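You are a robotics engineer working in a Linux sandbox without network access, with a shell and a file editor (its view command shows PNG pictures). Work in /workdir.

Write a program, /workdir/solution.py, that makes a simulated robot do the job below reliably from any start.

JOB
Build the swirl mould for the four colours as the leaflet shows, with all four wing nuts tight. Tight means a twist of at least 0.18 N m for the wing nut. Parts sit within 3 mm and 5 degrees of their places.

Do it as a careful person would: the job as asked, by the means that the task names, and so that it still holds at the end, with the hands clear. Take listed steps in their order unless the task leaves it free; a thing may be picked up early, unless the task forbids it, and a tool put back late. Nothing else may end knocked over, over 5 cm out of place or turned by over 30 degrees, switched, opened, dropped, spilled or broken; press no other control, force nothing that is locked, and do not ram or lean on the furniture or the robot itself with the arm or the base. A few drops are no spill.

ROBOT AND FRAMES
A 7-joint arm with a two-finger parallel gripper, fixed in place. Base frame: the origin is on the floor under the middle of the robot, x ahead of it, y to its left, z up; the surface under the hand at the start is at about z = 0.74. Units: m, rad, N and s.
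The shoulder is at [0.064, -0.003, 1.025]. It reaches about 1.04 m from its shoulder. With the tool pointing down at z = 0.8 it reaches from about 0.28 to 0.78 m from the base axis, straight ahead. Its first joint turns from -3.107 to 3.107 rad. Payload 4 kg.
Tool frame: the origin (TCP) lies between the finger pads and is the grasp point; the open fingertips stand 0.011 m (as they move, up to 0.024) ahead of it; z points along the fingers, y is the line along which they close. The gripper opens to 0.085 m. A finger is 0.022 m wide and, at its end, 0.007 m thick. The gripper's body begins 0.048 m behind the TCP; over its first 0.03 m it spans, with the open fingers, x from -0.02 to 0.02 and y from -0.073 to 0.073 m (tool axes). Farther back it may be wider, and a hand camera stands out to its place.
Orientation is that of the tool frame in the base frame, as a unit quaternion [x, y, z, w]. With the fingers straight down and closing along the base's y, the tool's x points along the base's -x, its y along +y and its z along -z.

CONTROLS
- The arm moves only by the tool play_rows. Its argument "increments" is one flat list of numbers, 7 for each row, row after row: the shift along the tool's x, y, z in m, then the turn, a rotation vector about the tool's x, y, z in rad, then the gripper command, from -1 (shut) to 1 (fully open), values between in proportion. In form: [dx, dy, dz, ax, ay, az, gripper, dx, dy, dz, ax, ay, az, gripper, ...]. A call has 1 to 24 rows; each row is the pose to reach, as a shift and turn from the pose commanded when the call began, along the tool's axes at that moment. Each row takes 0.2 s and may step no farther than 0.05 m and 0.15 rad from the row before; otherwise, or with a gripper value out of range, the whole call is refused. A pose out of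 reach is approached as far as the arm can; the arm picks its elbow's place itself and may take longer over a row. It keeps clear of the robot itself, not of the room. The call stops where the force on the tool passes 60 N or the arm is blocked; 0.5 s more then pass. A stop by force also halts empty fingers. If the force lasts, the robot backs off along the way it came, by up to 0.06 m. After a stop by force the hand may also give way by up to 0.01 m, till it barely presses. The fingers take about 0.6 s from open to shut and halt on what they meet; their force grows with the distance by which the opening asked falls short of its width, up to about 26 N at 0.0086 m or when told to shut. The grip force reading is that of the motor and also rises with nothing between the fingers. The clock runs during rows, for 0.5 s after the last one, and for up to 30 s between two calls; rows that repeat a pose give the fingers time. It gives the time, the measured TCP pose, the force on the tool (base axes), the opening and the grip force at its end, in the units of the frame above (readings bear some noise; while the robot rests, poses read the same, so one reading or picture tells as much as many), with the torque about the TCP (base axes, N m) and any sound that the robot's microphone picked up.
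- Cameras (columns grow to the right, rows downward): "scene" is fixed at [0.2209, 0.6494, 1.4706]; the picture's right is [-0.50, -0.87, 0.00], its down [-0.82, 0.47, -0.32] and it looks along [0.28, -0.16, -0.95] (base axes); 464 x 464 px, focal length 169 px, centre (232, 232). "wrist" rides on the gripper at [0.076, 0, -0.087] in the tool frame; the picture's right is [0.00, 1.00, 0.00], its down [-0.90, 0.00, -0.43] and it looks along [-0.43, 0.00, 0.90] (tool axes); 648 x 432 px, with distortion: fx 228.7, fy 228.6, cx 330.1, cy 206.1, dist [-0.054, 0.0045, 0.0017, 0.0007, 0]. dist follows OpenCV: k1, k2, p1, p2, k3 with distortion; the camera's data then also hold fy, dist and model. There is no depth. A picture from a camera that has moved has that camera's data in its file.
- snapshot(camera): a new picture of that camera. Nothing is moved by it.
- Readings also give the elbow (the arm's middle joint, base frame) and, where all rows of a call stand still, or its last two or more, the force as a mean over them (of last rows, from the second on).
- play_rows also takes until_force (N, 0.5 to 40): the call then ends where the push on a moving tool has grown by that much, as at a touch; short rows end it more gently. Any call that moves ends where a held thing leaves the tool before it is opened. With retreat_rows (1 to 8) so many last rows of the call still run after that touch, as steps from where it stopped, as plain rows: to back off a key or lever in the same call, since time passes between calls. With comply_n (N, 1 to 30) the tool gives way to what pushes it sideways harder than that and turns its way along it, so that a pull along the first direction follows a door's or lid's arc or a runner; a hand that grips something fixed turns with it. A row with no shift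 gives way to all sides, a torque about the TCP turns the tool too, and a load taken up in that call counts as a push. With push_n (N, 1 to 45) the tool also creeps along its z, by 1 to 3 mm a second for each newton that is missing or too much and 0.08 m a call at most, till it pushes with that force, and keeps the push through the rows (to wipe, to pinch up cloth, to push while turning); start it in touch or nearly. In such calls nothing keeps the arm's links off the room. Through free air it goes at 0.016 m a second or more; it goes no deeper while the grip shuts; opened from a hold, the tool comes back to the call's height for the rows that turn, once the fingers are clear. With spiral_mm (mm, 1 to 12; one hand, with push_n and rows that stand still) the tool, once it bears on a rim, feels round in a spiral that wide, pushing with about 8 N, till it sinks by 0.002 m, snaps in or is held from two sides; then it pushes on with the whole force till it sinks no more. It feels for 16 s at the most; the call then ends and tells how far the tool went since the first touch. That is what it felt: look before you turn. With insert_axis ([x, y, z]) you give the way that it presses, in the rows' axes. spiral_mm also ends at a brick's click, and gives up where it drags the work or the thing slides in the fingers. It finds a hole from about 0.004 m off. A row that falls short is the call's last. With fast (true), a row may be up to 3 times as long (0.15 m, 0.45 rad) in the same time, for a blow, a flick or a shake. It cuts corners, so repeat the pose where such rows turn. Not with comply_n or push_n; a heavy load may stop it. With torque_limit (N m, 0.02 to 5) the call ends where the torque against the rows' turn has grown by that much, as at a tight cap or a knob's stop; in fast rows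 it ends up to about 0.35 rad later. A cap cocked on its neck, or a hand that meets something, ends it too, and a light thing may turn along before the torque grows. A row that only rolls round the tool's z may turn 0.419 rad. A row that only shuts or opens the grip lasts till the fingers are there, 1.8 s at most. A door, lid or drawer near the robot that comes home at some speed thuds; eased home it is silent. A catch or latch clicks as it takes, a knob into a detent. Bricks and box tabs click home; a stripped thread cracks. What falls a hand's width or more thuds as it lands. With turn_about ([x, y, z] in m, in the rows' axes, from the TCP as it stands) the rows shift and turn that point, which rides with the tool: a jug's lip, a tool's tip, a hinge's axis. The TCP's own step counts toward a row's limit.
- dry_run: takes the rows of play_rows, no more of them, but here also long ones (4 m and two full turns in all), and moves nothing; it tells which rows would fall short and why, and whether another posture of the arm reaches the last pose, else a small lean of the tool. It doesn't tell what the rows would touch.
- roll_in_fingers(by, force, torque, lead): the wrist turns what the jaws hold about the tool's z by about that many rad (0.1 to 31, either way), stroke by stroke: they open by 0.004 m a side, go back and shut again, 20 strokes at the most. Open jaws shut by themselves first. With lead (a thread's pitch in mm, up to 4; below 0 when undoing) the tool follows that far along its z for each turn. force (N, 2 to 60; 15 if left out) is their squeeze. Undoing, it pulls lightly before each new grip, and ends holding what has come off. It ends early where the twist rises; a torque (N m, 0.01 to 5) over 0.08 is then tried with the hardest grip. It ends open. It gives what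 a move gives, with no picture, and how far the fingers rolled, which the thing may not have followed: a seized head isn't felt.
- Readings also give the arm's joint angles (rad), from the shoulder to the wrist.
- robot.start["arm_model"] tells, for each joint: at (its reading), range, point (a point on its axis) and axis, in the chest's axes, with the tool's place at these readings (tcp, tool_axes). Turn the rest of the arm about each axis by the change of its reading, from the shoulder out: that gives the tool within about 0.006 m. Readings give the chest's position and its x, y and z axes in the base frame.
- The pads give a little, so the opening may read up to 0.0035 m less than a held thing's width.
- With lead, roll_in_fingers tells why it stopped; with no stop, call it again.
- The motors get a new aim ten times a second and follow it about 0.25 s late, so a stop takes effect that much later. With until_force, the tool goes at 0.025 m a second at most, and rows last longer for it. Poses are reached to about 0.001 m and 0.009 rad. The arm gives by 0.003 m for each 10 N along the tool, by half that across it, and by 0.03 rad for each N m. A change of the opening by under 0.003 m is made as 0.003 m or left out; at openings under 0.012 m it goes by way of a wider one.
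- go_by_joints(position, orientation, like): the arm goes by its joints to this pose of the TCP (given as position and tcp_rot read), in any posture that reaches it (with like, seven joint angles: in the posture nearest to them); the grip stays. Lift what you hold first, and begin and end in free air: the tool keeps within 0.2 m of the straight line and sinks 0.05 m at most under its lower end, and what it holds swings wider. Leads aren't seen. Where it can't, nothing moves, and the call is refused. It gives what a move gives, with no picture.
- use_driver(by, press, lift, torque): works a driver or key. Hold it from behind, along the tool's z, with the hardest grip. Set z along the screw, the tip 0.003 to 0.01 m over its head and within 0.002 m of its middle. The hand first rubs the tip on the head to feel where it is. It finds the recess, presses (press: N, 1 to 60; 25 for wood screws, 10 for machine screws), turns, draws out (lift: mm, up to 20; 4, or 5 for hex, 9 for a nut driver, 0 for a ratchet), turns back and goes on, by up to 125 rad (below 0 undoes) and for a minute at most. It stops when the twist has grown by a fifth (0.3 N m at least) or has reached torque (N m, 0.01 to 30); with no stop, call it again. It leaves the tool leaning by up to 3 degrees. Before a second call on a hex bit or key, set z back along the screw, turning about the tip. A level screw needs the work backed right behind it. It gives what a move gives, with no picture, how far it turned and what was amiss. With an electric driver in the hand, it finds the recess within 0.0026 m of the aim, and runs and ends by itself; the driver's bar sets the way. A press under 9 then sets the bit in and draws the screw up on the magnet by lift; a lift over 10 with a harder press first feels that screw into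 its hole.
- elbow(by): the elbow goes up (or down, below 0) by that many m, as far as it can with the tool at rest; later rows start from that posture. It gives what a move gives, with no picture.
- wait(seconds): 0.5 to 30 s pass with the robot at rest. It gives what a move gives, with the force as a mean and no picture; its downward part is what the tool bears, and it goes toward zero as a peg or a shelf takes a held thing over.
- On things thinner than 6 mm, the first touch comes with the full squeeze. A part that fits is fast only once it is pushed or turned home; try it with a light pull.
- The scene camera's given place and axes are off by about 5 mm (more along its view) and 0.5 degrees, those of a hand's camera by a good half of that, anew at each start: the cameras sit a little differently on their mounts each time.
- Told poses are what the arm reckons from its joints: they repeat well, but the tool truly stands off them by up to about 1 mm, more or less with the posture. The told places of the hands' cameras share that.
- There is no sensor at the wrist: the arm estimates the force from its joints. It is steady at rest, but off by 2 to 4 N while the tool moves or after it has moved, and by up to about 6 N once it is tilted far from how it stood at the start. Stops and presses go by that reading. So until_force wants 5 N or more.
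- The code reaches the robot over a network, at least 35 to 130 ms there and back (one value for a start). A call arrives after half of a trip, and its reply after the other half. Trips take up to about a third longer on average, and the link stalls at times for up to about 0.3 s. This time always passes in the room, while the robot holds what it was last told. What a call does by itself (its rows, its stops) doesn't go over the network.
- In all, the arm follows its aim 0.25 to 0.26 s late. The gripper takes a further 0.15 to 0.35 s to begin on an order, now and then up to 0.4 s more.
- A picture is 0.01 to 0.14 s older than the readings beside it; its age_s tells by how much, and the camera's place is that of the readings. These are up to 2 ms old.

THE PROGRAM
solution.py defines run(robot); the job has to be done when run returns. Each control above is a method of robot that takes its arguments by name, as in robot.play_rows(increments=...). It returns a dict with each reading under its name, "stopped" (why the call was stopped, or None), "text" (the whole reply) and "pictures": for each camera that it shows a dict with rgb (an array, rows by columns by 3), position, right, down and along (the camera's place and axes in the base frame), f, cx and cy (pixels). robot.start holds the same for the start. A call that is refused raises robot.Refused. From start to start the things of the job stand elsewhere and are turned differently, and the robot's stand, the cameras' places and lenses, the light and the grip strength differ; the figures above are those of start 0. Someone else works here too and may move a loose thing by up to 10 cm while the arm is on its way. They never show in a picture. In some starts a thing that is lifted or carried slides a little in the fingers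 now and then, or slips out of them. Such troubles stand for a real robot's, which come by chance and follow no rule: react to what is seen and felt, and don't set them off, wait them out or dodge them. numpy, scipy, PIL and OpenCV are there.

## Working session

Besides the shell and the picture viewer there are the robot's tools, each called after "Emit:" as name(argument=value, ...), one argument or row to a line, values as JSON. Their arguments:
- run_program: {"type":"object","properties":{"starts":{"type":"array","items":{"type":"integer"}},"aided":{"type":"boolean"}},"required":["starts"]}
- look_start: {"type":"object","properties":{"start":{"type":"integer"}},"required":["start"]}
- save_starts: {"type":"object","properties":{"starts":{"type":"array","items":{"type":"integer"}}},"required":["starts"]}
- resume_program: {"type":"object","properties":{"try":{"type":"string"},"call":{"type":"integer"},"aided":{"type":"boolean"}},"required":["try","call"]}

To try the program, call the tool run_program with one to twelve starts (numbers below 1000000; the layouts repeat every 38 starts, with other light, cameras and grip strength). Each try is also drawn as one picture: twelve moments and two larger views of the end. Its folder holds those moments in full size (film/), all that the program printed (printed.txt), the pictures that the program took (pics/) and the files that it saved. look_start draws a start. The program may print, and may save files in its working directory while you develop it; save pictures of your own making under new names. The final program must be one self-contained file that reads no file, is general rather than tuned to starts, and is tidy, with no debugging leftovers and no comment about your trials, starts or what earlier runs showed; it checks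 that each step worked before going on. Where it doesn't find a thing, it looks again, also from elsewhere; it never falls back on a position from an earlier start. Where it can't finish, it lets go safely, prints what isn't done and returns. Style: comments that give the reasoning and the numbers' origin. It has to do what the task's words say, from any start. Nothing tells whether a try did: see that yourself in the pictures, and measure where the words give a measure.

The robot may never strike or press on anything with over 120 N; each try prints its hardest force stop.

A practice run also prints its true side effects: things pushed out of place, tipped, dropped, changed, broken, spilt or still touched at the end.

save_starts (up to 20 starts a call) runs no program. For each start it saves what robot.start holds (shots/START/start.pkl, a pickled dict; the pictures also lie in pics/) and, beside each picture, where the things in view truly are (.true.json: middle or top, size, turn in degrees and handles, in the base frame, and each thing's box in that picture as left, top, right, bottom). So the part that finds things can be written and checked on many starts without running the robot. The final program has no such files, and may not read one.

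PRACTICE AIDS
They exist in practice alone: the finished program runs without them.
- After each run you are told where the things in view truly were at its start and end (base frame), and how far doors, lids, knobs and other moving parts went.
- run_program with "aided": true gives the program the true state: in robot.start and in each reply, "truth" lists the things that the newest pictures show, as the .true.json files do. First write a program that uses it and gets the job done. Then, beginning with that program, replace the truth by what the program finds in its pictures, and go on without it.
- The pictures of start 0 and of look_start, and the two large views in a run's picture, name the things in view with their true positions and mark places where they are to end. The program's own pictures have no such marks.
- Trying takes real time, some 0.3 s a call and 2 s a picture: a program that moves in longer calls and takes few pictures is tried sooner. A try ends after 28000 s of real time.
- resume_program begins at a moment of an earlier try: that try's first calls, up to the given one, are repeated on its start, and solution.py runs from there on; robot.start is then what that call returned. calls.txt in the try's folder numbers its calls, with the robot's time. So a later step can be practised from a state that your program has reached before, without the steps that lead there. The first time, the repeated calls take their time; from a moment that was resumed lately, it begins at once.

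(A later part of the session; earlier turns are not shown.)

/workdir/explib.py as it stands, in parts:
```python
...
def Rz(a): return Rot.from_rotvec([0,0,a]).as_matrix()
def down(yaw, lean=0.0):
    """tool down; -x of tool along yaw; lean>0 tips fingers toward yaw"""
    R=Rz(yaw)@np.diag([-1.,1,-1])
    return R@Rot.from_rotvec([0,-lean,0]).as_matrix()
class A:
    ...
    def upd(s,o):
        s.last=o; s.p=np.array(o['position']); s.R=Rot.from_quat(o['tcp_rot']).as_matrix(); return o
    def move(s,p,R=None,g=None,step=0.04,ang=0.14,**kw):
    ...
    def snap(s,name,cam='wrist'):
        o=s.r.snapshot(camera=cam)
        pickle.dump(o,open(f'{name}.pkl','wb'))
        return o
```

```bash
cd /workdir; head -95 runs/006_start0/printed.txt | cut -c1-170
```

```text
gbj [0.4503, 0.3494, 0.9503] [0.421, 0.907, -0.002, -0.001] [-2.4, -0.2, 1.8] [0.08, -0.38, -0.04] [0.89, 0.59, 0.28, 1.37, -0.17, 1.21, 1.68] 2.1 None
time_s: 2.1
position: [0.4503, 0.3494, 0.9503]
tcp_rot: [0.421, 0.907, -0.002, -0.001]
force: [-2.4, -0.2, 1.8]
ft_torque: [0.08, -0.38, -0.04]
opening: 0.0851
finger_force: 0.1
joint angles: [0.89, 0.592, 0.279, 1.368, -0.166, 1.21, 1.676]
elbow: [0.213, 0.1799, 1.373]
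chest position: [0.0, -0.0, 1.0246]
chest axes: [[1.0, 0.0, 0.0], [0.0, 1.0, 0.0], [0.0, 0.0, 1.0]]
[0.42261826 0.90630779 0.         0.        ]
zero [0.4499, 0.3496, 0.9508] [0.42, 0.907, -0.002, -0.001] [-2.4, -0.3, 1.8] [0.08, -0.38, -0.05] [0.89, 0.59, 0.28, 1.37, -0.16, 1.21, 1.68] 2.9 None
zero [0.4499, 0.3496, 0.9499] [0.42, 0.907, -0.002, -0.001] [-1.7, -1.0, 2.1] [0.2, -0.22, -0.03] [0.89, 0.59, 0.28, 1.37, -0.16, 1.21, 1.68] 3.6 None
zero [0.4499, 0.3496, 0.9498] [0.42, 0.907, -0.002, -0.001] [-1.9, -1.0, 2.1] [0.19, -0.25, -0.04] [0.89, 0.59, 0.28, 1.37, -0.16, 1.21, 1.68] 4.4 None
wait [0.4499, 0.3496, 0.9499] [0.42, 0.907, -0.002, -0.001] [-1.7, -1.1, 2.0] [0.21, -0.23, -0.04] [0.89, 0.59, 0.28, 1.37, -0.16, 1.21, 1.68] 5.4 None
wait [0.4499, 0.3496, 0.9499] [0.42, 0.907, -0.002, -0.001] [-1.9, -1.0, 2.1] [0.19, -0.25, -0.04] [0.89, 0.59, 0.28, 1.37, -0.16, 1.21, 1.68] 6.5 None
   cam [0.4008 0.4078 1.0357] [ 0.7616  0.6482 -0.0014] [ 0.5855 -0.687   0.4305]
x+.3mm [0.4499, 0.3496, 0.9499] [0.42, 0.907, -0.002, -0.001] [-1.7, -0.9, 2.2] [0.19, -0.22, -0.03] [0.89, 0.59, 0.28, 1.37, -0.16, 1.21, 1.68] 7.3 None
x+.3mm [0.4499, 0.3496, 0.9499] [0.42, 0.907, -0.002, -0.001] [-1.7, -1.0, 2.1] [0.2, -0.23, -0.04] [0.89, 0.59, 0.28, 1.37, -0.16, 1.21, 1.68] 8.0 None
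x+.3mm [0.4497, 0.3508, 0.9497] [0.42, 0.907, -0.002, -0.001] [-2.1, -0.2, 0.2] [0.1, -0.26, 0.02] [0.89, 0.59, 0.28, 1.37, -0.16, 1.21, 1.67] 8.8 None
x+.3mm [0.4497, 0.3508, 0.9497] [0.42, 0.907, -0.002, -0.001] [-2.1, -0.1, 0.3] [0.09, -0.25, 0.02] [0.89, 0.59, 0.28, 1.37, -0.16, 1.21, 1.67] 9.5 None
x+.3mm [0.4486, 0.3513, 0.9497] [0.42, 0.907, -0.002, -0.001] [-2.1, 0.0, 0.3] [0.04, -0.27, 0.07] [0.89, 0.59, 0.28, 1.37, -0.16, 1.21, 1.67] 10.3 None
x+.3mm [0.4487, 0.3513, 0.9499] [0.42, 0.907, -0.002, -0.001] [-2.4, 0.2, 0.4] [0.02, -0.3, 0.07] [0.89, 0.59, 0.28, 1.37, -0.16, 1.21, 1.67] 11.0 None
   cam [0.3997 0.4095 1.0359] [ 0.7617  0.648  -0.0012] [ 0.5853 -0.6873  0.4302]
x-.3mm [0.4487, 0.3513, 0.9498] [0.42, 0.907, -0.002, -0.001] [-2.4, 0.1, 0.3] [0.03, -0.3, 0.07] [0.89, 0.59, 0.28, 1.37, -0.16, 1.21, 1.67] 11.8 None
x-.3mm [0.4497, 0.3507, 0.9499] [0.42, 0.907, -0.002, -0.001] [-2.0, 0.0, 1.0] [0.02, -0.29, 0.05] [0.89, 0.59, 0.28, 1.37, -0.16, 1.21, 1.67] 12.6 None
x-.3mm [0.4496, 0.3507, 0.9497] [0.42, 0.907, -0.002, -0.001] [-2.1, 0.0, 1.0] [0.01, -0.31, 0.04] [0.89, 0.59, 0.28, 1.37, -0.16, 1.21, 1.67] 13.3 None
x-.3mm [0.4496, 0.3507, 0.9498] [0.42, 0.907, -0.002, -0.001] [-2.1, 0.0, 0.9] [0.02, -0.29, 0.04] [0.89, 0.59, 0.28, 1.37, -0.16, 1.21, 1.67] 14.1 None
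x-.3mm [0.4496, 0.3507, 0.9498] [0.42, 0.907, -0.002, -0.001] [-2.2, 0.3, 0.9] [-0.02, -0.31, 0.04] [0.89, 0.59, 0.28, 1.37, -0.16, 1.21, 1.67] 14.8 None
x-.3mm [0.4506, 0.3503, 0.9498] [0.42, 0.907, -0.002, -0.001] [-2.5, -0.1, 0.8] [0.0, -0.39, 0.1] [0.89, 0.59, 0.28, 1.37, -0.16, 1.21, 1.68] 15.6 None
   cam [0.4015 0.4083 1.0357] [ 0.7616  0.6481 -0.0012] [ 0.5854 -0.6872  0.4304]
yaw+.002 [0.4501, 0.3496, 0.9502] [0.424, 0.906, -0.002, -0.001] [-2.8, -1.0, 1.5] [0.2, -0.45, -0.08] [0.89, 0.59, 0.28, 1.37, -0.16, 1.21, 1.67] 16.4 None
   cam [0.4015 0.4083 1.0364] [ 0.7672  0.6414 -0.001 ] [ 0.5793 -0.6922  0.4304]
yaw+.002 [0.4502, 0.3496, 0.9503] [0.424, 0.906, -0.002, -0.001] [-2.7, -1.2, 1.3] [0.22, -0.43, -0.09] [0.89, 0.59, 0.28, 1.37, -0.16, 1.21, 1.67] 17.2 None
   cam [0.4016 0.4083 1.0364] [ 0.7671  0.6416 -0.0011] [ 0.5795 -0.6921  0.4305]
yaw+.002 [0.4502, 0.3496, 0.9502] [0.424, 0.906, -0.002, -0.001] [-2.7, -1.1, 1.4] [0.22, -0.44, -0.09] [0.89, 0.59, 0.28, 1.37, -0.16, 1.21, 1.67] 18.0 None
   cam [0.4016 0.4083 1.0364] [ 0.7671  0.6416 -0.0012] [ 0.5795 -0.6921  0.4305]
yaw+.002 [0.4502, 0.3496, 0.9503] [0.424, 0.906, -0.002, -0.001] [-2.9, -1.1, 1.4] [0.21, -0.46, -0.09] [0.89, 0.59, 0.28, 1.37, -0.16, 1.21, 1.67] 18.8 None
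   cam [0.4016 0.4083 1.0364] [ 0.7671  0.6416 -0.0012] [ 0.5795 -0.6921  0.4305]
yaw+.002 [0.4502, 0.3496, 0.9503] [0.428, 0.904, -0.002, -0.001] [-2.5, -0.8, 1.9] [0.16, -0.44, -0.05] [0.89, 0.59, 0.28, 1.37, -0.17, 1.21, 1.66] 19.6 None
   cam [0.402  0.4085 1.0364] [ 0.773   0.6344 -0.0015] [ 0.5731 -0.6973  0.4304]
yaw-.002 [0.4502, 0.3496, 0.9503] [0.428, 0.904, -0.002, -0.001] [-2.5, -0.9, 2.0] [0.17, -0.45, -0.06] [0.89, 0.59, 0.28, 1.37, -0.17, 1.21, 1.66] 20.4 None
   cam [0.402  0.4084 1.0364] [ 0.7727  0.6348 -0.0015] [ 0.5735 -0.6971  0.4304]
yaw-.002 [0.4502, 0.3495, 0.9502] [0.424, 0.906, -0.002, -0.001] [-2.7, -0.9, 1.9] [0.21, -0.39, -0.04] [0.89, 0.59, 0.28, 1.37, -0.16, 1.21, 1.67] 21.2 None
   cam [0.4016 0.4083 1.0362] [ 0.7673  0.6413 -0.0016] [ 0.5795 -0.6922  0.4303]
yaw-.002 [0.4501, 0.3495, 0.9503] [0.424, 0.906, -0.002, -0.001] [-3.0, -1.0, 2.0] [0.23, -0.43, -0.04] [0.89, 0.59, 0.28, 1.37, -0.16, 1.21, 1.67] 22.0 None
   cam [0.4016 0.4083 1.0362] [ 0.7674  0.6411 -0.0016] [ 0.5793 -0.6923  0.4303]
yaw-.002 [0.4501, 0.3496, 0.9502] [0.424, 0.906, -0.002, -0.001] [-2.8, -1.0, 2.0] [0.23, -0.4, -0.03] [0.89, 0.59, 0.28, 1.37, -0.16, 1.21, 1.67] 22.8 None
   cam [0.4016 0.4083 1.0362] [ 0.7674  0.6411 -0.0017] [ 0.5794 -0.6923  0.4303]
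yaw-.002 [0.4501, 0.3496, 0.9503] [0.424, 0.906, -0.002, -0.001] [-2.9, -0.9, 2.1] [0.21, -0.42, -0.03] [0.89, 0.59, 0.28, 1.37, -0.16, 1.21, 1.67] 23.6 None
   cam [0.4016 0.4083 1.0362] [ 0.7674  0.6412 -0.0017] [ 0.5794 -0.6923  0.4303]
z+20mm [0.4505, 0.3503, 0.9297] [0.424, 0.906, -0.002, -0.001] [-2.0, 0.5, 1.7] [0.04, -0.31, -0.06] [0.89, 0.61, 0.27, 1.4, -0.17, 1.16, 1.67] 24.6 None
z+20mm [0.45, 0.3499, 0.9095] [0.424, 0.906, -0.002, -0.001] [-2.1, -1.3, 1.3] [0.33, -0.37, -0.09] [0.88, 0.63, 0.26, 1.44, -0.17, 1.1, 1.67] 25.6 None
z+20mm [0.4501, 0.3496, 0.8901] [0.424, 0.906, -0.002, -0.001] [-2.2, 1.8, 1.3] [-0.16, -0.24, -0.12] [0.88, 0.65, 0.25, 1.46, -0.18, 1.05, 1.68] 26.5 None
z+20mm [0.4502, 0.3497, 0.9103] [0.424, 0.906, -0.002, -0.001] [-2.8, 0.8, 1.0] [-0.13, -0.29, -0.09] [0.88, 0.63, 0.25, 1.44, -0.16, 1.1, 1.67] 27.5 None
z+20mm [0.4504, 0.3498, 0.9304] [0.424, 0.906, -0.001, 0.0] [-0.8, -0.6, -0.1] [0.18, -0.1, -0.1] [0.89, 0.61, 0.27, 1.4, -0.17, 1.15, 1.67] 28.4 None
z+20mm [0.4502, 0.3501, 0.9501] [0.424, 0.906, -0.002, -0.001] [-1.4, -0.3, -1.0] [0.0, -0.19, -0.08] [0.89, 0.59, 0.27, 1.37, -0.16, 1.21, 1.66] 29.4 None
   cam [0.4017 0.4085 1.0361] [ 0.7675  0.641  -0.0014] [ 0.5793 -0.6926  0.43  ]
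y 100mm [0.5266, 0.4141, 0.9495] [0.424, 0.906, -0.003, -0.002] [-2.3, -0.6, 1.1] [0.12, -0.44, -0.06] [0.82, 0.85, 0.25, 0.87, -0.19, 1.44, 1.64] 30.8 None
y 100mm [0.4496, 0.3505, 0.9499] [0.423, 0.906, 0.002, 0.0] [-1.3, 1.4, 1.6] [-0.17, -0.12, -0.08] [0.89, 0.58, 0.27, 1.38, -0.16, 1.2, 1.66] 32.1 None
y 100mm [0.5267, 0.4142, 0.9496] [0.424, 0.906, -0.001, -0.001] [-2.7, 0.3, 0.3] [-0.06, -0.46, -0.05] [0.82, 0.84, 0.24, 0.88, -0.18, 1.44, 1.64] 33.5 None
y 100mm [0.4495, 0.35, 0.9498] [0.423, 0.906, 0.002, 0.0] [-1.7, 0.1, 0.9] [0.0, -0.28, -0.11] [0.89, 0.58, 0.27, 1.38, -0.16, 1.19, 1.66] 34.8 None
roll [0.4501, 0.3496, 0.95] [0.604, 0.797, 0.001, -0.001] [-0.3, -0.5, 2.6] [0.1, -0.07, -0.04] [0.96, 0.6, 0.39, 1.38, -0.23, 1.21, 1.3] 36.0 None
roll [0.4493, 0.3505, 0.9503] [0.756, 0.654, 0.001, -0.001] [-2.8, -0.5, 0.7] [0.13, -0.4, 0.06] [1.0, 0.61, 0.48, 1.38, -0.28, 1.22, 0.92] 37.1 None
roll [0.4497, 0.3501, 0.9498] [0.876, 0.482, 0.0, -0.001] [-1.2, 1.2, 0.9] [-0.12, -0.19, -0.02] [1.07, 0.62, 0.59, 1.39, -0.36, 1.24, 0.56] 38.3 None
roll [0.45, 0.3502, 0.9505] [0.957, 0.292, 0.0, -0.001] [-2.0, 0.8, 1.6] [-0.05, -0.33, -0.07] [1.11, 0.64, 0.68, 1.38, -0.41, 1.26, 0.18] 39.4 None
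roll [0.4501, 0.3503, 0.9504] [0.997, 0.083, 0.0, -0.002] [-1.8, -0.7, 1.2] [0.1, -0.3, 0.06] [1.17, 0.67, 0.79, 1.39, -0.48, 1.28, -0.18] 40.6 None
roll [0.4503, 0.3502, 0.9501] [0.992, -0.127, 0.0, 0.0] [-1.6, -1.1, 0.4] [0.18, -0.24, -0.03] [1.22, 0.7, 0.91, 1.39, -0.56, 1.32, -0.55] 41.7 None
roll [0.4503, 0.3504, 0.9501] [0.944, -0.329, 0.0, -0.001] [-1.3, 1.4, 0.2] [-0.05, -0.3, -0.07] [1.26, 0.73, 0.99, 1.39, -0.61, 1.34, -0.92] 42.9 None
roll [0.4495, 0.3506, 0.95] [0.854, -0.52, 0.0, -0.002] [-3.8, 1.4, 1.1] [-0.22, -0.56, -0.03] [1.3, 0.77, 1.1, 1.4, -0.69, 1.38, -1.29] 44.0 None
roll [0.4497, 0.3502, 0.9504] [0.728, -0.686, 0.002, -0.002] [-1.3, -1.0, 1.1] [0.21, -0.13, -0.08] [1.33, 0.81, 1.18, 1.4, -0.74, 1.41, -1.66] 45.2 None
roll [0.4498, 0.3503, 0.9503] [-0.567, 0.824, 0.0, 0.0] [-2.1, -0.7, 0.9] [0.09, -0.28, 0.07] [1.35, 0.86, 1.28, 1.4, -0.82, 1.47, -2.04] 46.3 None
roll [0.4501, 0.3504, 0.9498] [0.73, -0.684, -0.001, 0.0] [-1.9, 0.1, 0.6] [-0.05, -0.3, -0.01] [1.33, 0.82, 1.19, 1.39, -0.75, 1.43, -1.66] 47.5 None
roll [0.4501, 0.3501, 0.9502] [0.855, -0.518, -0.001, 0.001] [-1.3, -1.1, 0.3] [0.17, -0.13, -0.09] [1.29, 0.77, 1.09, 1.39, -0.68, 1.39, -1.29] 48.6 None
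roll [0.4502, 0.3502, 0.9503] [0.944, -0.33, -0.001, 0.0] [-2.2, -0.7, 0.8] [0.19, -0.31, -0.04] [1.26, 0.73, 1.0, 1.39, -0.62, 1.35, -0.92] 49.8 None
roll [0.4505, 0.35, 0.9502] [0.992, -0.124, -0.001, 0.001] [-2.6, -0.6, 1.1] [0.05, -0.38, -0.16] [1.22, 0.7, 0.9, 1.38, -0.55, 1.32, -0.55] 50.9 None
roll [0.4497, 0.3499, 0.9501] [0.996, 0.085, 0.001, -0.001] [-4.5, 0.7, 2.2] [-0.05, -0.64, -0.08] [1.17, 0.66, 0.78, 1.39, -0.48, 1.28, -0.18] 52.2 None
roll [0.4504, 0.3497, 0.9507] [0.957, 0.291, 0.0, 0.0] [-3.0, 0.2, 2.2] [-0.04, -0.48, -0.16] [1.12, 0.65, 0.69, 1.38, -0.42, 1.26, 0.19] 53.4 None
roll [0.45, 0.3498, 0.9497] [0.876, 0.483, -0.001, 0.002] [-2.5, 0.7, 1.0] [0.02, -0.48, 0.02] [1.06, 0.62, 0.57, 1.38, -0.34, 1.24, 0.55] 54.5 None
roll [0.45, 0.3498, 0.9504] [0.756, 0.655, 0.0, -0.001] [-2.1, -0.2, 0.0] [0.16, -0.3, -0.01] [1.01, 0.61, 0.5, 1.38, -0.3, 1.23, 0.93] 55.6 None
roll [0.4504, 0.3502, 0.95] [0.601, 0.799, -0.001, 0.001] [-1.3, 0.0, 0.5] [-0.02, -0.28, 0.01] [0.95, 0.6, 0.38, 1.37, -0.22, 1.21, 1.3] 56.8 None
roll [0.4498, 0.3499, 0.9497] [0.423, 0.906, 0.0, 0.001] [-1.8, 0.1, 1.1] [0.0, -0.29, 0.02] [0.9, 0.59, 0.28, 1.37, -0.16, 1.2, 1.67] 57.9 None
roll [0.4497, 0.3504, 0.9498] [0.223, 0.975, 0.0, 0.002] [-3.2, 0.0, 0.2] [-0.02, -0.47, -0.11] [0.83, 0.58, 0.16, 1.37, -0.09, 1.19, 2.03] 59.1 None
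roll [0.4499, 0.3506, 0.9501] [0.017, 1.0, 0.001, 0.003] [-1.7, 0.3, -0.5] [-0.05, -0.23, -0.13] [0.78, 0.58, 0.08, 1.37, -0.04, 1.19, 2.41] 60.2 None
roll [0.4498, 0.35, 0.9494] [-0.194, 0.981, 0.0, 0.002] [-2.6, -1.1, -0.5] [0.19, -0.39, -0.16] [0.7, 0.58, -0.04, 1.37, 0.03, 1.18, 2.78] 61.4 None
roll [0.4496, 0.3499, 0.9499] [-0.393, 0.919, -0.001, 0.0] [-1.8, 0.6, 1.2] [0.0, -0.28, -0.05] [0.54, 0.61, -0.34, 1.36, 0.21, 1.21, 3.06] 62.6 None
roll [0.4501, 0.3504, 0.9505] [-0.193, 0.981, -0.001, -0.001] [-2.7, -0.3, 1.5] [0.13, -0.4, -0.11] [0.55, 0.61, -0.31, 1.35, 0.19, 1.21, 2.65] 63.9 None
roll [0.4503, 0.3504, 0.9502] [0.018, 1.0, -0.001, -0.001] [-2.5, 0.6, 0.8] [-0.14, -0.39, -0.13] [0.6, 0.6, -0.22, 1.35, 0.13, 1.2, 2.28] 65.0 None
roll [0.4505, 0.3504, 0.9502] [0.225, 0.974, -0.002, -0.001] [-2.1, 0.2, 0.2] [0.05, -0.33, -0.14] [0.65, 0.6, -0.13, 1.35, 0.07, 1.2, 1.9] 66.2 None
roll [0.4498, 0.35, 0.9504] [0.425, 0.905, -0.001, 0.002] [-1.8, 0.2, 2.0] [0.05, -0.28, -0.07] [0.73, 0.58, 0.0, 1.37, 0.0, 1.19, 1.53] 67.3 None
{'stopped': None, 'text': 'would fall short: row 1 (row 1: joint 4 at its end (1 is at the shoulder); short by 0.426 m and 0.0 rad; no clear posture reaches the last pose
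{'stopped': None, 'text': 'every row is in reach', 'every row is in reach': '', 'pictures': {}}
elbow [0.4498, 0.35, 0.9505] [0.424, 0.906, -0.001, 0.002] [-1.7, 0.4, 2.3] [0.01, -0.28, -0.14] [0.73, 0.58, 0.0, 1.37, 0.0, 1.19, 1.53] 68.3 None
```

```bash
cd /workdir; cat >> explib.py <<'E'
def Ry(a): return Rot.from_rotvec([0,a,0]).as_matrix()
def ik(p,R,j3=0.0):
    L1,L2,L3=0.4208,0.3143,0.3095
    W=np.array(p)-L3*R[:,2]-[0.06,0,1.025]
    c=(W@W-L1*L1-L2*L2)/(2*L1*L2)
    if abs(c)>1: return None
    j4=np.arccos(c); w=np.array([L2*np.sin(j4)*np.cos(j3),-L2*np.sin(j4)*np.sin(j3),L1+L2*c])
    rho=np.hypot(*W[:2]); j1=np.arctan2(W[1],W[0])-np.arcsin(np.clip(w[1]/rho,-1,1))
    j2=np.arctan2(np.sqrt(max(rho**2-w[1]**2,0)),W[2])-np.arctan2(w[0],w[2])
    M=(Rz(j1)@Ry(j2)@Rz(-j3)@Ry(j4)).T@R@Rz(np.pi)
    return np.array([j1,j2,j3,j4,-np.arctan2(M[1,2],M[0,2]),np.arccos(np.clip(M[2,2],-1,1)),-np.arctan2(M[2,1],-M[2,0])])
def goj(a,p,R):
    for j3 in (0,0.5,-0.5,1,-1):
        q=ik(p,R,j3)
        if q is None or abs(q[6])>2.9 or q[5]>2.0: continue
        try:
            o=a.upd(a.r.go_by_joints(position=[float(x) for x in p],orientation=Rot.from_matrix(R).as_quat().tolist(),like=q.tolist()))
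            print('goj',np.round(p,3),o['position'],np.round(q,2),np.round(o['joint angles'],2),o['stopped']); return True
        except a.r.Refused as e: print('refused',e)
    print('no posture',p); return False
def view(a,name,target,yaw,dist,lean=0,zs=0.97):
    R=down(np.radians(yaw),np.radians(lean))
    d=R@np.array([-0.12,0,0.993])
    p=np.array(target)-d*dist-R@np.array([0.076,0,-0.087])
    if a.p[2]<zs-0.005: a.move([a.p[0],a.p[1],zs])
    if not goj(a,[p[0],p[1],max(p[2],zs)],R): return
    if p[2]<zs: a.move(p,R)
    a.snap(name)
E
cat explib.py > solution.py; cat >> solution.py <<'E'
def run(robot):
    a=A(robot)
    T=robot.start['truth']
    def pr(tag,o): print(tag,o['position'],o['tcp_rot'],o['joint angles'])
    def raw(tag,rows,**k):
        o=a.upd(robot.play_rows(increments=[float(x) for r in rows for x in r],**k)); pr(tag,o); return o
    goj(a,[0.45,0.35,0.97],down(np.radians(-90)))
    for i in range(14): raw('x',[[0.0003,0,0,0,0,0,1]])
    for i in range(10): raw('y',[[0,0.0003,0,0,0,0,1]])
    for i in range(10): raw('z',[[0,0,0.0003,0,0,0,1]])
    for i in range(14): raw('yaw',[[0,0,0,0,0,0.002,1]])
    for i in range(10): raw('pitch',[[0,0,0,0,0.002,0,1]])
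    b=np.array([0.511,0.451,0]); u=np.array([np.cos(np.radians(126)),np.sin(np.radians(126)),0]); v=np.array([-u[1],u[0],0])
    Z=np.array([0,0,1.])
    for k,y in enumerate((126,-54,-144,0)): view(a,f'base{k}',b+0.76*Z,y,0.25)
    s=b+0.128*u+0.052*v+0.845*Z
    view(a,'stud0',s,36,0.10,45)
    view(a,'stud1',s,-54,0.10,-15)
    s=b-0.128*u+0.052*v+0.845*Z
    view(a,'stud2',s,36,0.10,55)
    w=np.array([0.215,0.617,0.818]); wu=np.array([.707,.707,0])
    view(a,'wall0',w,135,0.18); view(a,'wall1',w,-45,0.18)
    view(a,'wall2',w+0.11*wu,135,0.125); view(a,'wall3',w+0.11*wu,-45,0.125);view(a,'wall4',w,-135,0.125)
    view(a,'end0',[0.273,0.596,0.818],128,0.125); view(a,'end1',[0.273,0.596,0.818],-52,0.125); view(a,'end2',[0.273,0.596,0.818],-142,0.125)
    view(a,'pin0',[0.208,0.469,0.84],128,0.11,30)
    view(a,'div0',[0.669,0.103,0.82],135,0.2); view(a,'div1',[0.642,0.13,0.80],-45,0.19,40);view(a,'div2',[0.669,0.103,0.82],-135,0.2)
    view(a,'bar0',[0.628,0.243,0.76],-135,0.16); view(a,'bar1',[0.628,0.243,0.76],135,0.2)
    view(a,'comb0',[0.342,0.305,0.755],-106,0.13,25); view(a,'comb1',[0.342,0.305,0.755],164,0.13)
    for k,(y,l) in enumerate(((27,0),(-153,0),(117,0),(-63,20))): view(a,f'nut{k}',[0.404,0.219,0.747],y,0.105+0.0005*l,l)
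E
```

```text
(no output)
```

Emit:
run_program(
  starts=[0],
  aided=true,
)

```text
start 0: the program ran to its end; ended at 276 s after 158 calls; force stops 0; side effects: none; picture: runs/007_start0/film.png
truly, at the start (base frame, m): mould base middle [0.511, 0.451, 0.796], turned 126.0 degrees; brass pin middle [0.161, 0.432, 0.798], turned -52.0 degrees; brass pin middle [0.208, 0.469, 0.798], turned -52.0 degrees; long mould wall middle [0.077, 0.659, 0.782], turned 15.0 degrees; long mould wall middle [0.215, 0.617, 0.783], turned 45.0 degrees; slotted mould end middle [0.155, 0.504, 0.783], turned 38.0 degrees; slotted mould end middle [0.273, 0.596, 0.783], turned 38.0 degrees; divider middle [0.642, 0.13, 0.796], turned 45.0 degrees; divider middle [0.669, 0.103, 0.796], turned -135.0 degrees; divider middle [0.696, 0.076, 0.796], turned 45.0 degrees; spacer comb middle [0.342, 0.305, 0.754], turned 164.0 degrees; clamp bar middle [0.605, 0.266, 0.76], turned -45.0 degrees; clamp bar middle [0.651, 0.22, 0.76], turned -45.0 degrees; wing nut middle [0.391, 0.164, 0.747], turned 158.0 degrees; wing nut middle [0.574, 0.161, 0.755], turned -156.0 degrees; wing nut middle [0.404, 0.219, 0.747], turned 117.0 degrees
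truly, at the end (base frame, m): mould base middle [0.511, 0.451, 0.796], turned 126.0 degrees; long mould wall middle [0.077, 0.659, 0.782], turned 15.0 degrees; long mould wall middle [0.215, 0.617, 0.783], turned 45.0 degrees; slotted mould end middle [0.155, 0.504, 0.783], turned 38.0 degrees; slotted mould end middle [0.273, 0.596, 0.783], turned 38.0 degrees; divider middle [0.642, 0.13, 0.796], turned 45.0 degrees; divider middle [0.669, 0.103, 0.796], turned -135.0 degrees; divider middle [0.696, 0.076, 0.796], turned 45.0 degrees; spacer comb middle [0.342, 0.305, 0.754], turned 164.0 degrees; clamp bar middle [0.605, 0.266, 0.76], turned -45.0 degrees; clamp bar middle [0.651, 0.22, 0.76], turned -45.0 degrees; wing nut middle [0.391, 0.164, 0.747], turned 158.0 degrees; wing nut middle [0.574, 0.161, 0.755], turned -156.0 degrees; wing nut middle [0.404, 0.219, 0.747], turned 117.0 degrees; wing nut middle [0.466, 0.27, 0.747], turned -92.0 degrees; divider board middle [0.623, 0.149, 0.753], turned -45.0 degrees
move [0.6319 0.0661 0.97  ] -> [0.6322 0.0662 0.9705] None [-1.4, 1.4, 1.6] 0.0851 []
goj [0.588 0.203 0.97 ] [0.588, 0.203, 0.9699] [ 0.37  0.67  0.    1.15 -0.    1.33  0.42] [ 0.36  0.67 -0.    1.15  0.    1.32  0.42] None
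move [0.5878 0.2028 0.8319] -> [0.5877 0.2026 0.8319] None [-2.0, -1.0, 0.3] 0.0851 []
move [0.5877 0.2026 0.97  ] -> [0.5869 0.2028 0.9704] None [-3.1, 1.2, 1.2] 0.0851 []
goj [0.591 0.28  0.97 ] [0.5911, 0.2802, 0.9699] [ 0.48  0.76  0.    0.97 -0.    1.41 -1.27] [ 0.49  0.76  0.02  0.97 -0.01  1.41 -1.26] None
move [0.5912 0.2798 0.8716] -> [0.5915 0.2791 0.8723] None [-3.0, 1.0, 1.5] 0.0851 []
move [0.5915 0.2791 0.97  ] -> [0.5916 0.279  0.9704] None [-1.9, 0.5, 0.3] 0.0851 []
goj [0.332 0.269 0.97 ] [0.3312, 0.2693, 0.9696] [0.91 0.54 0.   1.47 0.16 1.54 0.34] [ 0.89  0.54 -0.03  1.48  0.18  1.53  0.33] None
move [0.3318 0.2695 0.8187] -> [0.3318 0.2696 0.8191] None [-1.7, 1.4, 1.4] 0.0851 []
move [0.3318 0.2696 0.97  ] -> [0.3313 0.2693 0.9702] None [-1.0, 0.2, 0.1] 0.0851 []
goj [0.284 0.322 0.97 ] [0.2836, 0.3216, 0.9697] [ 0.96  0.28  0.    1.79 -0.    1.07 -1.24] [ 0.96  0.28 -0.    1.79  0.    1.07 -1.24] None
move [0.2839 0.3216 0.7971] -> [0.2846 0.3216 0.797 ] None [-1.9, 0.6, 1.4] 0.0851 []
move [0.2846 0.3216 0.97  ] -> [0.2841 0.3211 0.9706] None [-0.3, 1.1, 0.4] 0.0851 []
goj [0.46  0.248 0.97 ] [0.4606, 0.2478, 0.9698] [ 0.23  0.49 -0.5   1.53  0.24  1.19  2.84] [ 0.22  0.51 -0.53  1.52  0.27  1.19  2.82] None
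move [0.4605 0.2478 0.7643] -> [0.4597 0.2485 0.7643] None [-0.8, 0.0, 0.3] 0.0851 []
move [0.4597 0.2485 0.97  ] -> [0.46   0.2478 0.9706] None [-2.3, -0.3, 1.8] 0.0851 []
goj [0.348 0.19  0.97 ] [0.3479, 0.1904, 0.9702] [ 0.58  0.18  0.    1.93 -0.    1.04 -0.11] [ 0.56  0.18 -0.02  1.92  0.    1.04 -0.11] None
move [0.3475 0.1902 0.7643] -> [0.3473 0.1892 0.7635] None [-3.0, -0.2, 0.6] 0.0851 []
move [0.3473 0.1892 0.97  ] -> [0.3475 0.1897 0.9712] None [-2.7, -0.3, 0.9] 0.0851 []
goj [0.375 0.275 0.97 ] [0.3748, 0.2755, 0.9696] [ 0.72  0.34  0.    1.71 -0.    1.1  -1.82] [ 0.72  0.34  0.    1.7   0.    1.1  -1.82] None
move [0.3752 0.2755 0.7643] -> [0.3756 0.276  0.7643] None [-2.7, -0.1, 1.6] 0.0851 []
move [0.3756 0.276  0.97  ] -> [0.3762 0.2759 0.9711] None [-1.6, 0.5, 0.8] 0.0851 []
goj [0.426 0.175 0.97 ] [0.4261, 0.175, 0.9697] [0.7  0.35 0.   1.75 0.37 1.15 1.17] [ 0.68  0.35 -0.02  1.75  0.38  1.15  1.16] None
move [0.4263 0.1752 0.7938] -> [0.4258 0.1752 0.7942] None [-2.3, 1.0, 1.8] 0.0851 []
```

```bash
cd /workdir; R=runs/007_start0; head -59 $R/printed.txt | cut -c1-130; grep -n -i "refus\|no post" $R/printed.txt
cat > crop.py <<'E'
import cv2,sys,pickle,numpy as np
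# crop.py out cols scale file:x0:y0:w:h ...
out,cols,sc=sys.argv[1],int(sys.argv[2]),float(sys.argv[3]); ims=[]
for a in sys.argv[4:]:
    f,x,y,w,h=a.split(':'); x,y,w,h=map(int,(x,y,w,h))
    im=list(pickle.load(open(f,'rb'))['pictures'].values())[0]['rgb'][:,:,::-1].copy() if f.endswith('pkl') else cv2.imread(f)
    im=cv2.resize(im[y:y+h,x:x+w],None,fx=sc,fy=sc,interpolation=cv2.INTER_CUBIC); cv2.putText(im,f.split('/')[-1],(5,im.shape[0]-8),0,0.6,(0,255,255),2); ims.append(im)
while len(ims)%cols: ims.append(ims[0]*0)
cv2.imwrite(out,np.vstack([np.hstack(ims[i:i+cols]) for i in range(0,len(ims),cols)]))
E
A=""; for n in stud0 stud1 stud2 wall2 wall3 wall4 end0 end1 end2 pin0 comb0 comb1 nut0 nut1 nut2 nut3; do A="$A $R/$n.pkl:230:50:200:170"; done; python3 crop.py v/a.png 4 2.4 $A
```

```text
goj [0.45 0.35 0.97] [0.4503, 0.35, 0.9704] [ 0.73  0.57  0.    1.33 -0.    1.25  0.84] [ 0.71  0.57 -0.02  1.32  0.01  1.25  0.84
x [0.4501, 0.3501, 0.9705] [0.705, 0.709, 0.0, -0.001] [0.714, 0.569, -0.023, 1.325, 0.009, 1.248, 0.84]
x [0.4501, 0.3501, 0.9705] [0.705, 0.709, 0.0, -0.001] [0.714, 0.569, -0.023, 1.325, 0.009, 1.248, 0.84]
x [0.4501, 0.3501, 0.9705] [0.705, 0.709, 0.0, -0.001] [0.714, 0.569, -0.023, 1.325, 0.009, 1.248, 0.84]
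x [0.4507, 0.3513, 0.9705] [0.705, 0.709, 0.0, -0.001] [0.714, 0.571, -0.023, 1.321, 0.009, 1.25, 0.84]
x [0.4496, 0.3516, 0.9701] [0.705, 0.709, 0.0, -0.001] [0.717, 0.571, -0.023, 1.323, 0.009, 1.25, 0.838]
x [0.4497, 0.3515, 0.9703] [0.705, 0.709, 0.0, -0.001] [0.716, 0.571, -0.023, 1.323, 0.009, 1.25, 0.838]
x [0.4497, 0.3515, 0.9702] [0.705, 0.709, 0.0, -0.001] [0.716, 0.571, -0.023, 1.323, 0.009, 1.25, 0.838]
x [0.4502, 0.3524, 0.9702] [0.705, 0.709, 0.0, -0.001] [0.717, 0.572, -0.023, 1.319, 0.009, 1.251, 0.836]
x [0.4502, 0.3524, 0.9702] [0.705, 0.709, 0.0, -0.001] [0.717, 0.572, -0.023, 1.319, 0.009, 1.251, 0.838]
x [0.4502, 0.3524, 0.9702] [0.705, 0.709, 0.0, -0.001] [0.717, 0.572, -0.023, 1.319, 0.009, 1.251, 0.838]
x [0.4502, 0.3524, 0.9702] [0.705, 0.709, 0.0, -0.001] [0.717, 0.572, -0.023, 1.319, 0.009, 1.251, 0.838]
x [0.4499, 0.3539, 0.9701] [0.705, 0.709, 0.0, -0.001] [0.719, 0.574, -0.023, 1.316, 0.01, 1.251, 0.834]
x [0.45, 0.3538, 0.9701] [0.705, 0.709, 0.0, -0.001] [0.719, 0.574, -0.023, 1.316, 0.01, 1.251, 0.834]
x [0.45, 0.3538, 0.9701] [0.705, 0.709, 0.0, -0.001] [0.719, 0.574, -0.023, 1.316, 0.01, 1.251, 0.834]
y [0.45, 0.3538, 0.9701] [0.705, 0.709, 0.0, -0.001] [0.719, 0.574, -0.023, 1.316, 0.01, 1.251, 0.834]
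y [0.45, 0.3538, 0.9701] [0.705, 0.709, 0.0, -0.001] [0.719, 0.574, -0.023, 1.316, 0.01, 1.251, 0.834]
y [0.4513, 0.3542, 0.9699] [0.705, 0.709, -0.001, -0.002] [0.717, 0.578, -0.023, 1.311, 0.01, 1.255, 0.836]
y [0.4512, 0.3542, 0.9699] [0.705, 0.709, 0.0, -0.001] [0.717, 0.576, -0.023, 1.311, 0.01, 1.255, 0.836]
y [0.4512, 0.3542, 0.9699] [0.705, 0.709, 0.0, -0.001] [0.717, 0.576, -0.023, 1.311, 0.01, 1.255, 0.836]
y [0.4512, 0.3542, 0.9699] [0.705, 0.709, 0.0, -0.001] [0.717, 0.576, -0.023, 1.311, 0.01, 1.255, 0.836]
y [0.4522, 0.3537, 0.9702] [0.705, 0.709, 0.0, -0.001] [0.716, 0.578, -0.023, 1.309, 0.009, 1.255, 0.838]
y [0.4521, 0.3538, 0.9701] [0.705, 0.709, 0.0, -0.001] [0.716, 0.578, -0.023, 1.309, 0.01, 1.255, 0.838]
y [0.4527, 0.3546, 0.9702] [0.705, 0.709, 0.0, -0.001] [0.717, 0.579, -0.023, 1.306, 0.01, 1.257, 0.836]
y [0.4535, 0.3543, 0.9702] [0.705, 0.709, 0.0, -0.001] [0.716, 0.579, -0.023, 1.306, 0.01, 1.257, 0.838]
z [0.4535, 0.3543, 0.9698] [0.705, 0.709, -0.001, -0.002] [0.716, 0.581, -0.023, 1.306, 0.01, 1.257, 0.838]
z [0.4535, 0.354, 0.9691] [0.705, 0.709, 0.0, -0.001] [0.716, 0.581, -0.023, 1.307, 0.01, 1.253, 0.838]
z [0.4534, 0.354, 0.969] [0.705, 0.709, 0.0, -0.001] [0.716, 0.581, -0.023, 1.307, 0.01, 1.253, 0.838]
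z [0.4534, 0.354, 0.9691] [0.705, 0.709, 0.0, -0.001] [0.716, 0.581, -0.023, 1.307, 0.01, 1.253, 0.838]
z [0.4534, 0.354, 0.9691] [0.705, 0.709, 0.0, -0.001] [0.716, 0.581, -0.023, 1.307, 0.01, 1.253, 0.838]
z [0.4535, 0.354, 0.9679] [0.705, 0.709, 0.0, -0.001] [0.716, 0.583, -0.023, 1.309, 0.01, 1.251, 0.838]
z [0.4535, 0.354, 0.968] [0.705, 0.709, 0.0, -0.001] [0.716, 0.581, -0.023, 1.309, 0.01, 1.251, 0.838]
z [0.4535, 0.354, 0.968] [0.705, 0.709, 0.0, -0.001] [0.716, 0.581, -0.023, 1.309, 0.01, 1.251, 0.838]
z [0.4534, 0.354, 0.9669] [0.705, 0.709, 0.0, -0.001] [0.716, 0.583, -0.023, 1.311, 0.01, 1.248, 0.838]
z [0.4534, 0.354, 0.967] [0.705, 0.709, 0.0, -0.001] [0.716, 0.583, -0.023, 1.311, 0.01, 1.248, 0.838]
yaw [0.4534, 0.3541, 0.967] [0.708, 0.706, 0.0, -0.001] [0.716, 0.583, -0.021, 1.311, 0.009, 1.248, 0.831]
yaw [0.4534, 0.354, 0.967] [0.708, 0.706, 0.0, -0.001] [0.716, 0.583, -0.021, 1.311, 0.009, 1.248, 0.831]
yaw [0.4534, 0.354, 0.967] [0.708, 0.706, 0.0, -0.001] [0.716, 0.583, -0.021, 1.311, 0.009, 1.248, 0.831]
yaw [0.4534, 0.354, 0.967] [0.708, 0.706, 0.0, -0.001] [0.716, 0.583, -0.021, 1.311, 0.009, 1.248, 0.831]
yaw [0.4534, 0.3541, 0.967] [0.712, 0.703, -0.001, -0.002] [0.717, 0.583, -0.019, 1.311, 0.007, 1.248, 0.822]
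yaw [0.4534, 0.354, 0.967] [0.712, 0.703, 0.0, -0.001] [0.717, 0.583, -0.019, 1.311, 0.007, 1.248, 0.822]
yaw [0.4534, 0.354, 0.967] [0.712, 0.703, 0.0, -0.001] [0.717, 0.583, -0.019, 1.311, 0.007, 1.248, 0.822]
yaw [0.4534, 0.354, 0.967] [0.712, 0.703, 0.0, -0.001] [0.717, 0.583, -0.019, 1.311, 0.007, 1.248, 0.822]
yaw [0.4534, 0.354, 0.967] [0.712, 0.703, 0.0, -0.001] [0.717, 0.583, -0.019, 1.311, 0.007, 1.248, 0.822]
yaw [0.4534, 0.3541, 0.967] [0.715, 0.7, 0.0, -0.001] [0.719, 0.583, -0.017, 1.311, 0.007, 1.248, 0.815]
yaw [0.4534, 0.354, 0.967] [0.715, 0.7, 0.0, -0.001] [0.717, 0.583, -0.017, 1.311, 0.007, 1.248, 0.815]
yaw [0.4534, 0.354, 0.967] [0.715, 0.7, 0.0, -0.001] [0.717, 0.583, -0.017, 1.311, 0.007, 1.248, 0.815]
yaw [0.4534, 0.354, 0.967] [0.715, 0.7, 0.0, -0.001] [0.717, 0.583, -0.017, 1.311, 0.007, 1.248, 0.815]
yaw [0.4534, 0.354, 0.967] [0.718, 0.697, -0.001, -0.002] [0.719, 0.583, -0.016, 1.311, 0.005, 1.248, 0.806]
pitch [0.4534, 0.354, 0.967] [0.718, 0.697, 0.0, -0.001] [0.719, 0.583, -0.016, 1.311, 0.005, 1.248, 0.806]
pitch [0.4534, 0.354, 0.967] [0.718, 0.697, 0.0, -0.001] [0.719, 0.583, -0.016, 1.311, 0.005, 1.248, 0.806]
pitch [0.4534, 0.354, 0.967] [0.718, 0.697, 0.0, -0.001] [0.719, 0.583, -0.016, 1.311, 0.005, 1.248, 0.806]
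pitch [0.4534, 0.3539, 0.9672] [0.717, 0.697, 0.005, -0.003] [0.716, 0.576, -0.017, 1.321, 0.003, 1.236, 0.81]
pitch [0.4533, 0.3539, 0.9671] [0.717, 0.697, 0.005, -0.003] [0.717, 0.576, -0.017, 1.323, 0.003, 1.236, 0.808]
pitch [0.4533, 0.354, 0.967] [0.717, 0.697, 0.005, -0.003] [0.717, 0.576, -0.017, 1.323, 0.003, 1.236, 0.808]
pitch [0.4534, 0.3539, 0.9671] [0.717, 0.697, 0.005, -0.003] [0.717, 0.576, -0.017, 1.323, 0.003, 1.236, 0.808]
pitch [0.4533, 0.3539, 0.9671] [0.717, 0.697, 0.005, -0.003] [0.717, 0.576, -0.017, 1.323, 0.003, 1.236, 0.808]
pitch [0.4533, 0.3539, 0.9671] [0.717, 0.697, 0.005, -0.003] [0.717, 0.576, -0.017, 1.323, 0.003, 1.236, 0.808]
pitch [0.4531, 0.3538, 0.9667] [0.717, 0.697, 0.007, -0.008] [0.707, 0.572, -0.023, 1.33, -0.005, 1.225, 0.817]
87:no posture [np.float64(0.24963648634762056), np.float64(0.7379035136523794), 0.97]
88:no posture [np.float64(0.33590351365237936), np.float64(0.6516364863476206), 0.97]
Traceback (most recent call last):
  File "/workdir/crop.py", line 6, in <module>
    im=list(pickle.load(open(f,'rb'))['pictures'].values())[0]['rgb'][:,:,::-1].copy() if f.endswith('pkl') else cv2.imread(f)
                        ~~~~^^^^^^^^
FileNotFoundError: [Errno 2] No such file or directory: 'runs/007_start0/wall2.pkl'
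```

View /workdir/v/a.png

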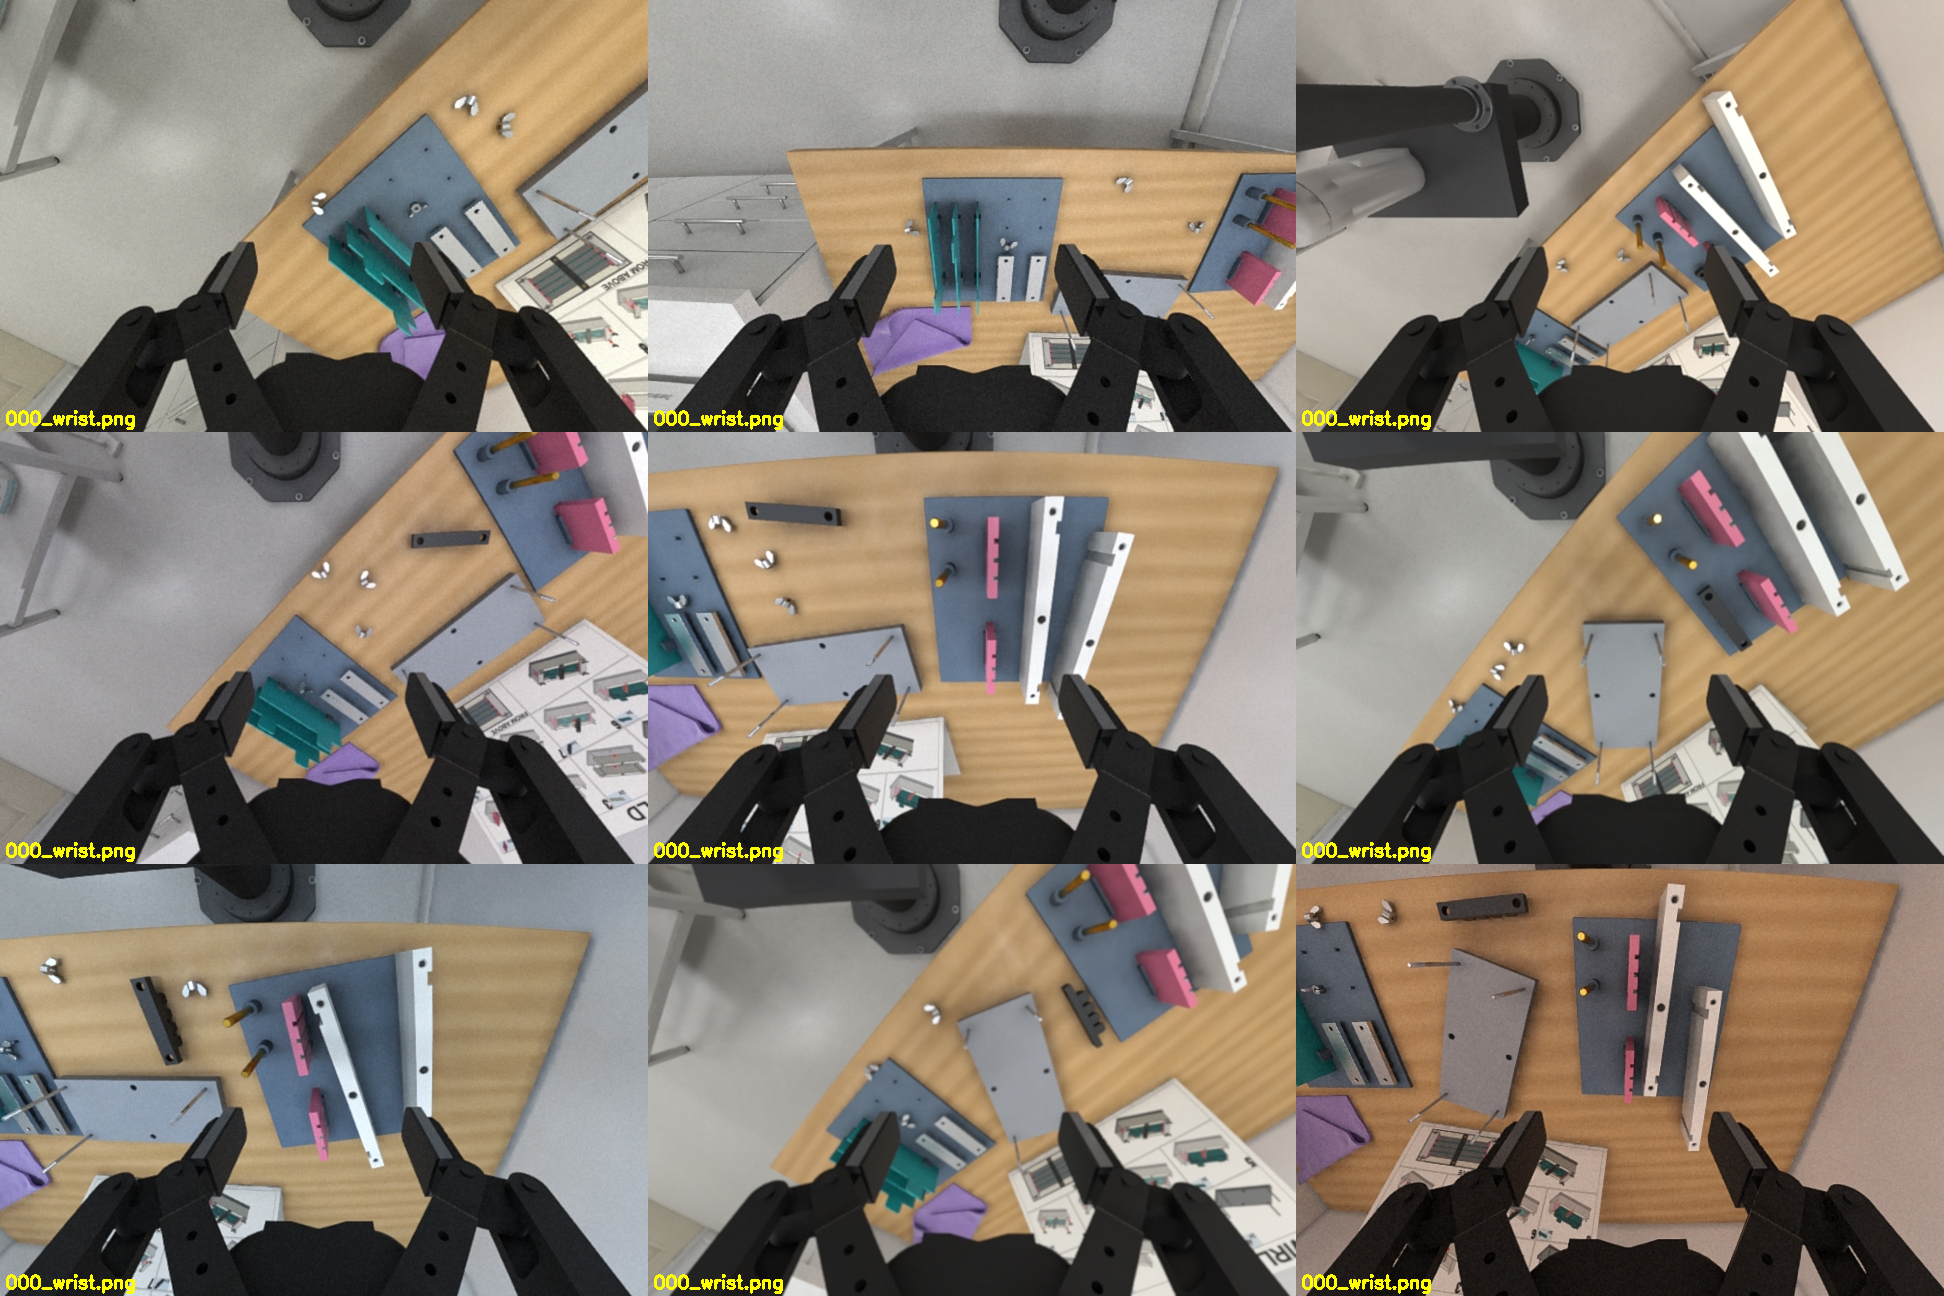

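```bash
cd /workdir; R=runs/007_start0; A=""; for n in stud0 stud1 stud2 wall1 wall4 end0 end1 end2 pin0 comb0 comb1 div1 nut0 nut1 nut2 nut3; do A="$A $R/$n.pkl:230:50:200:170"; done; python3 crop.py v/a.png 4 2.4 $A
```

```text
(no output)
```

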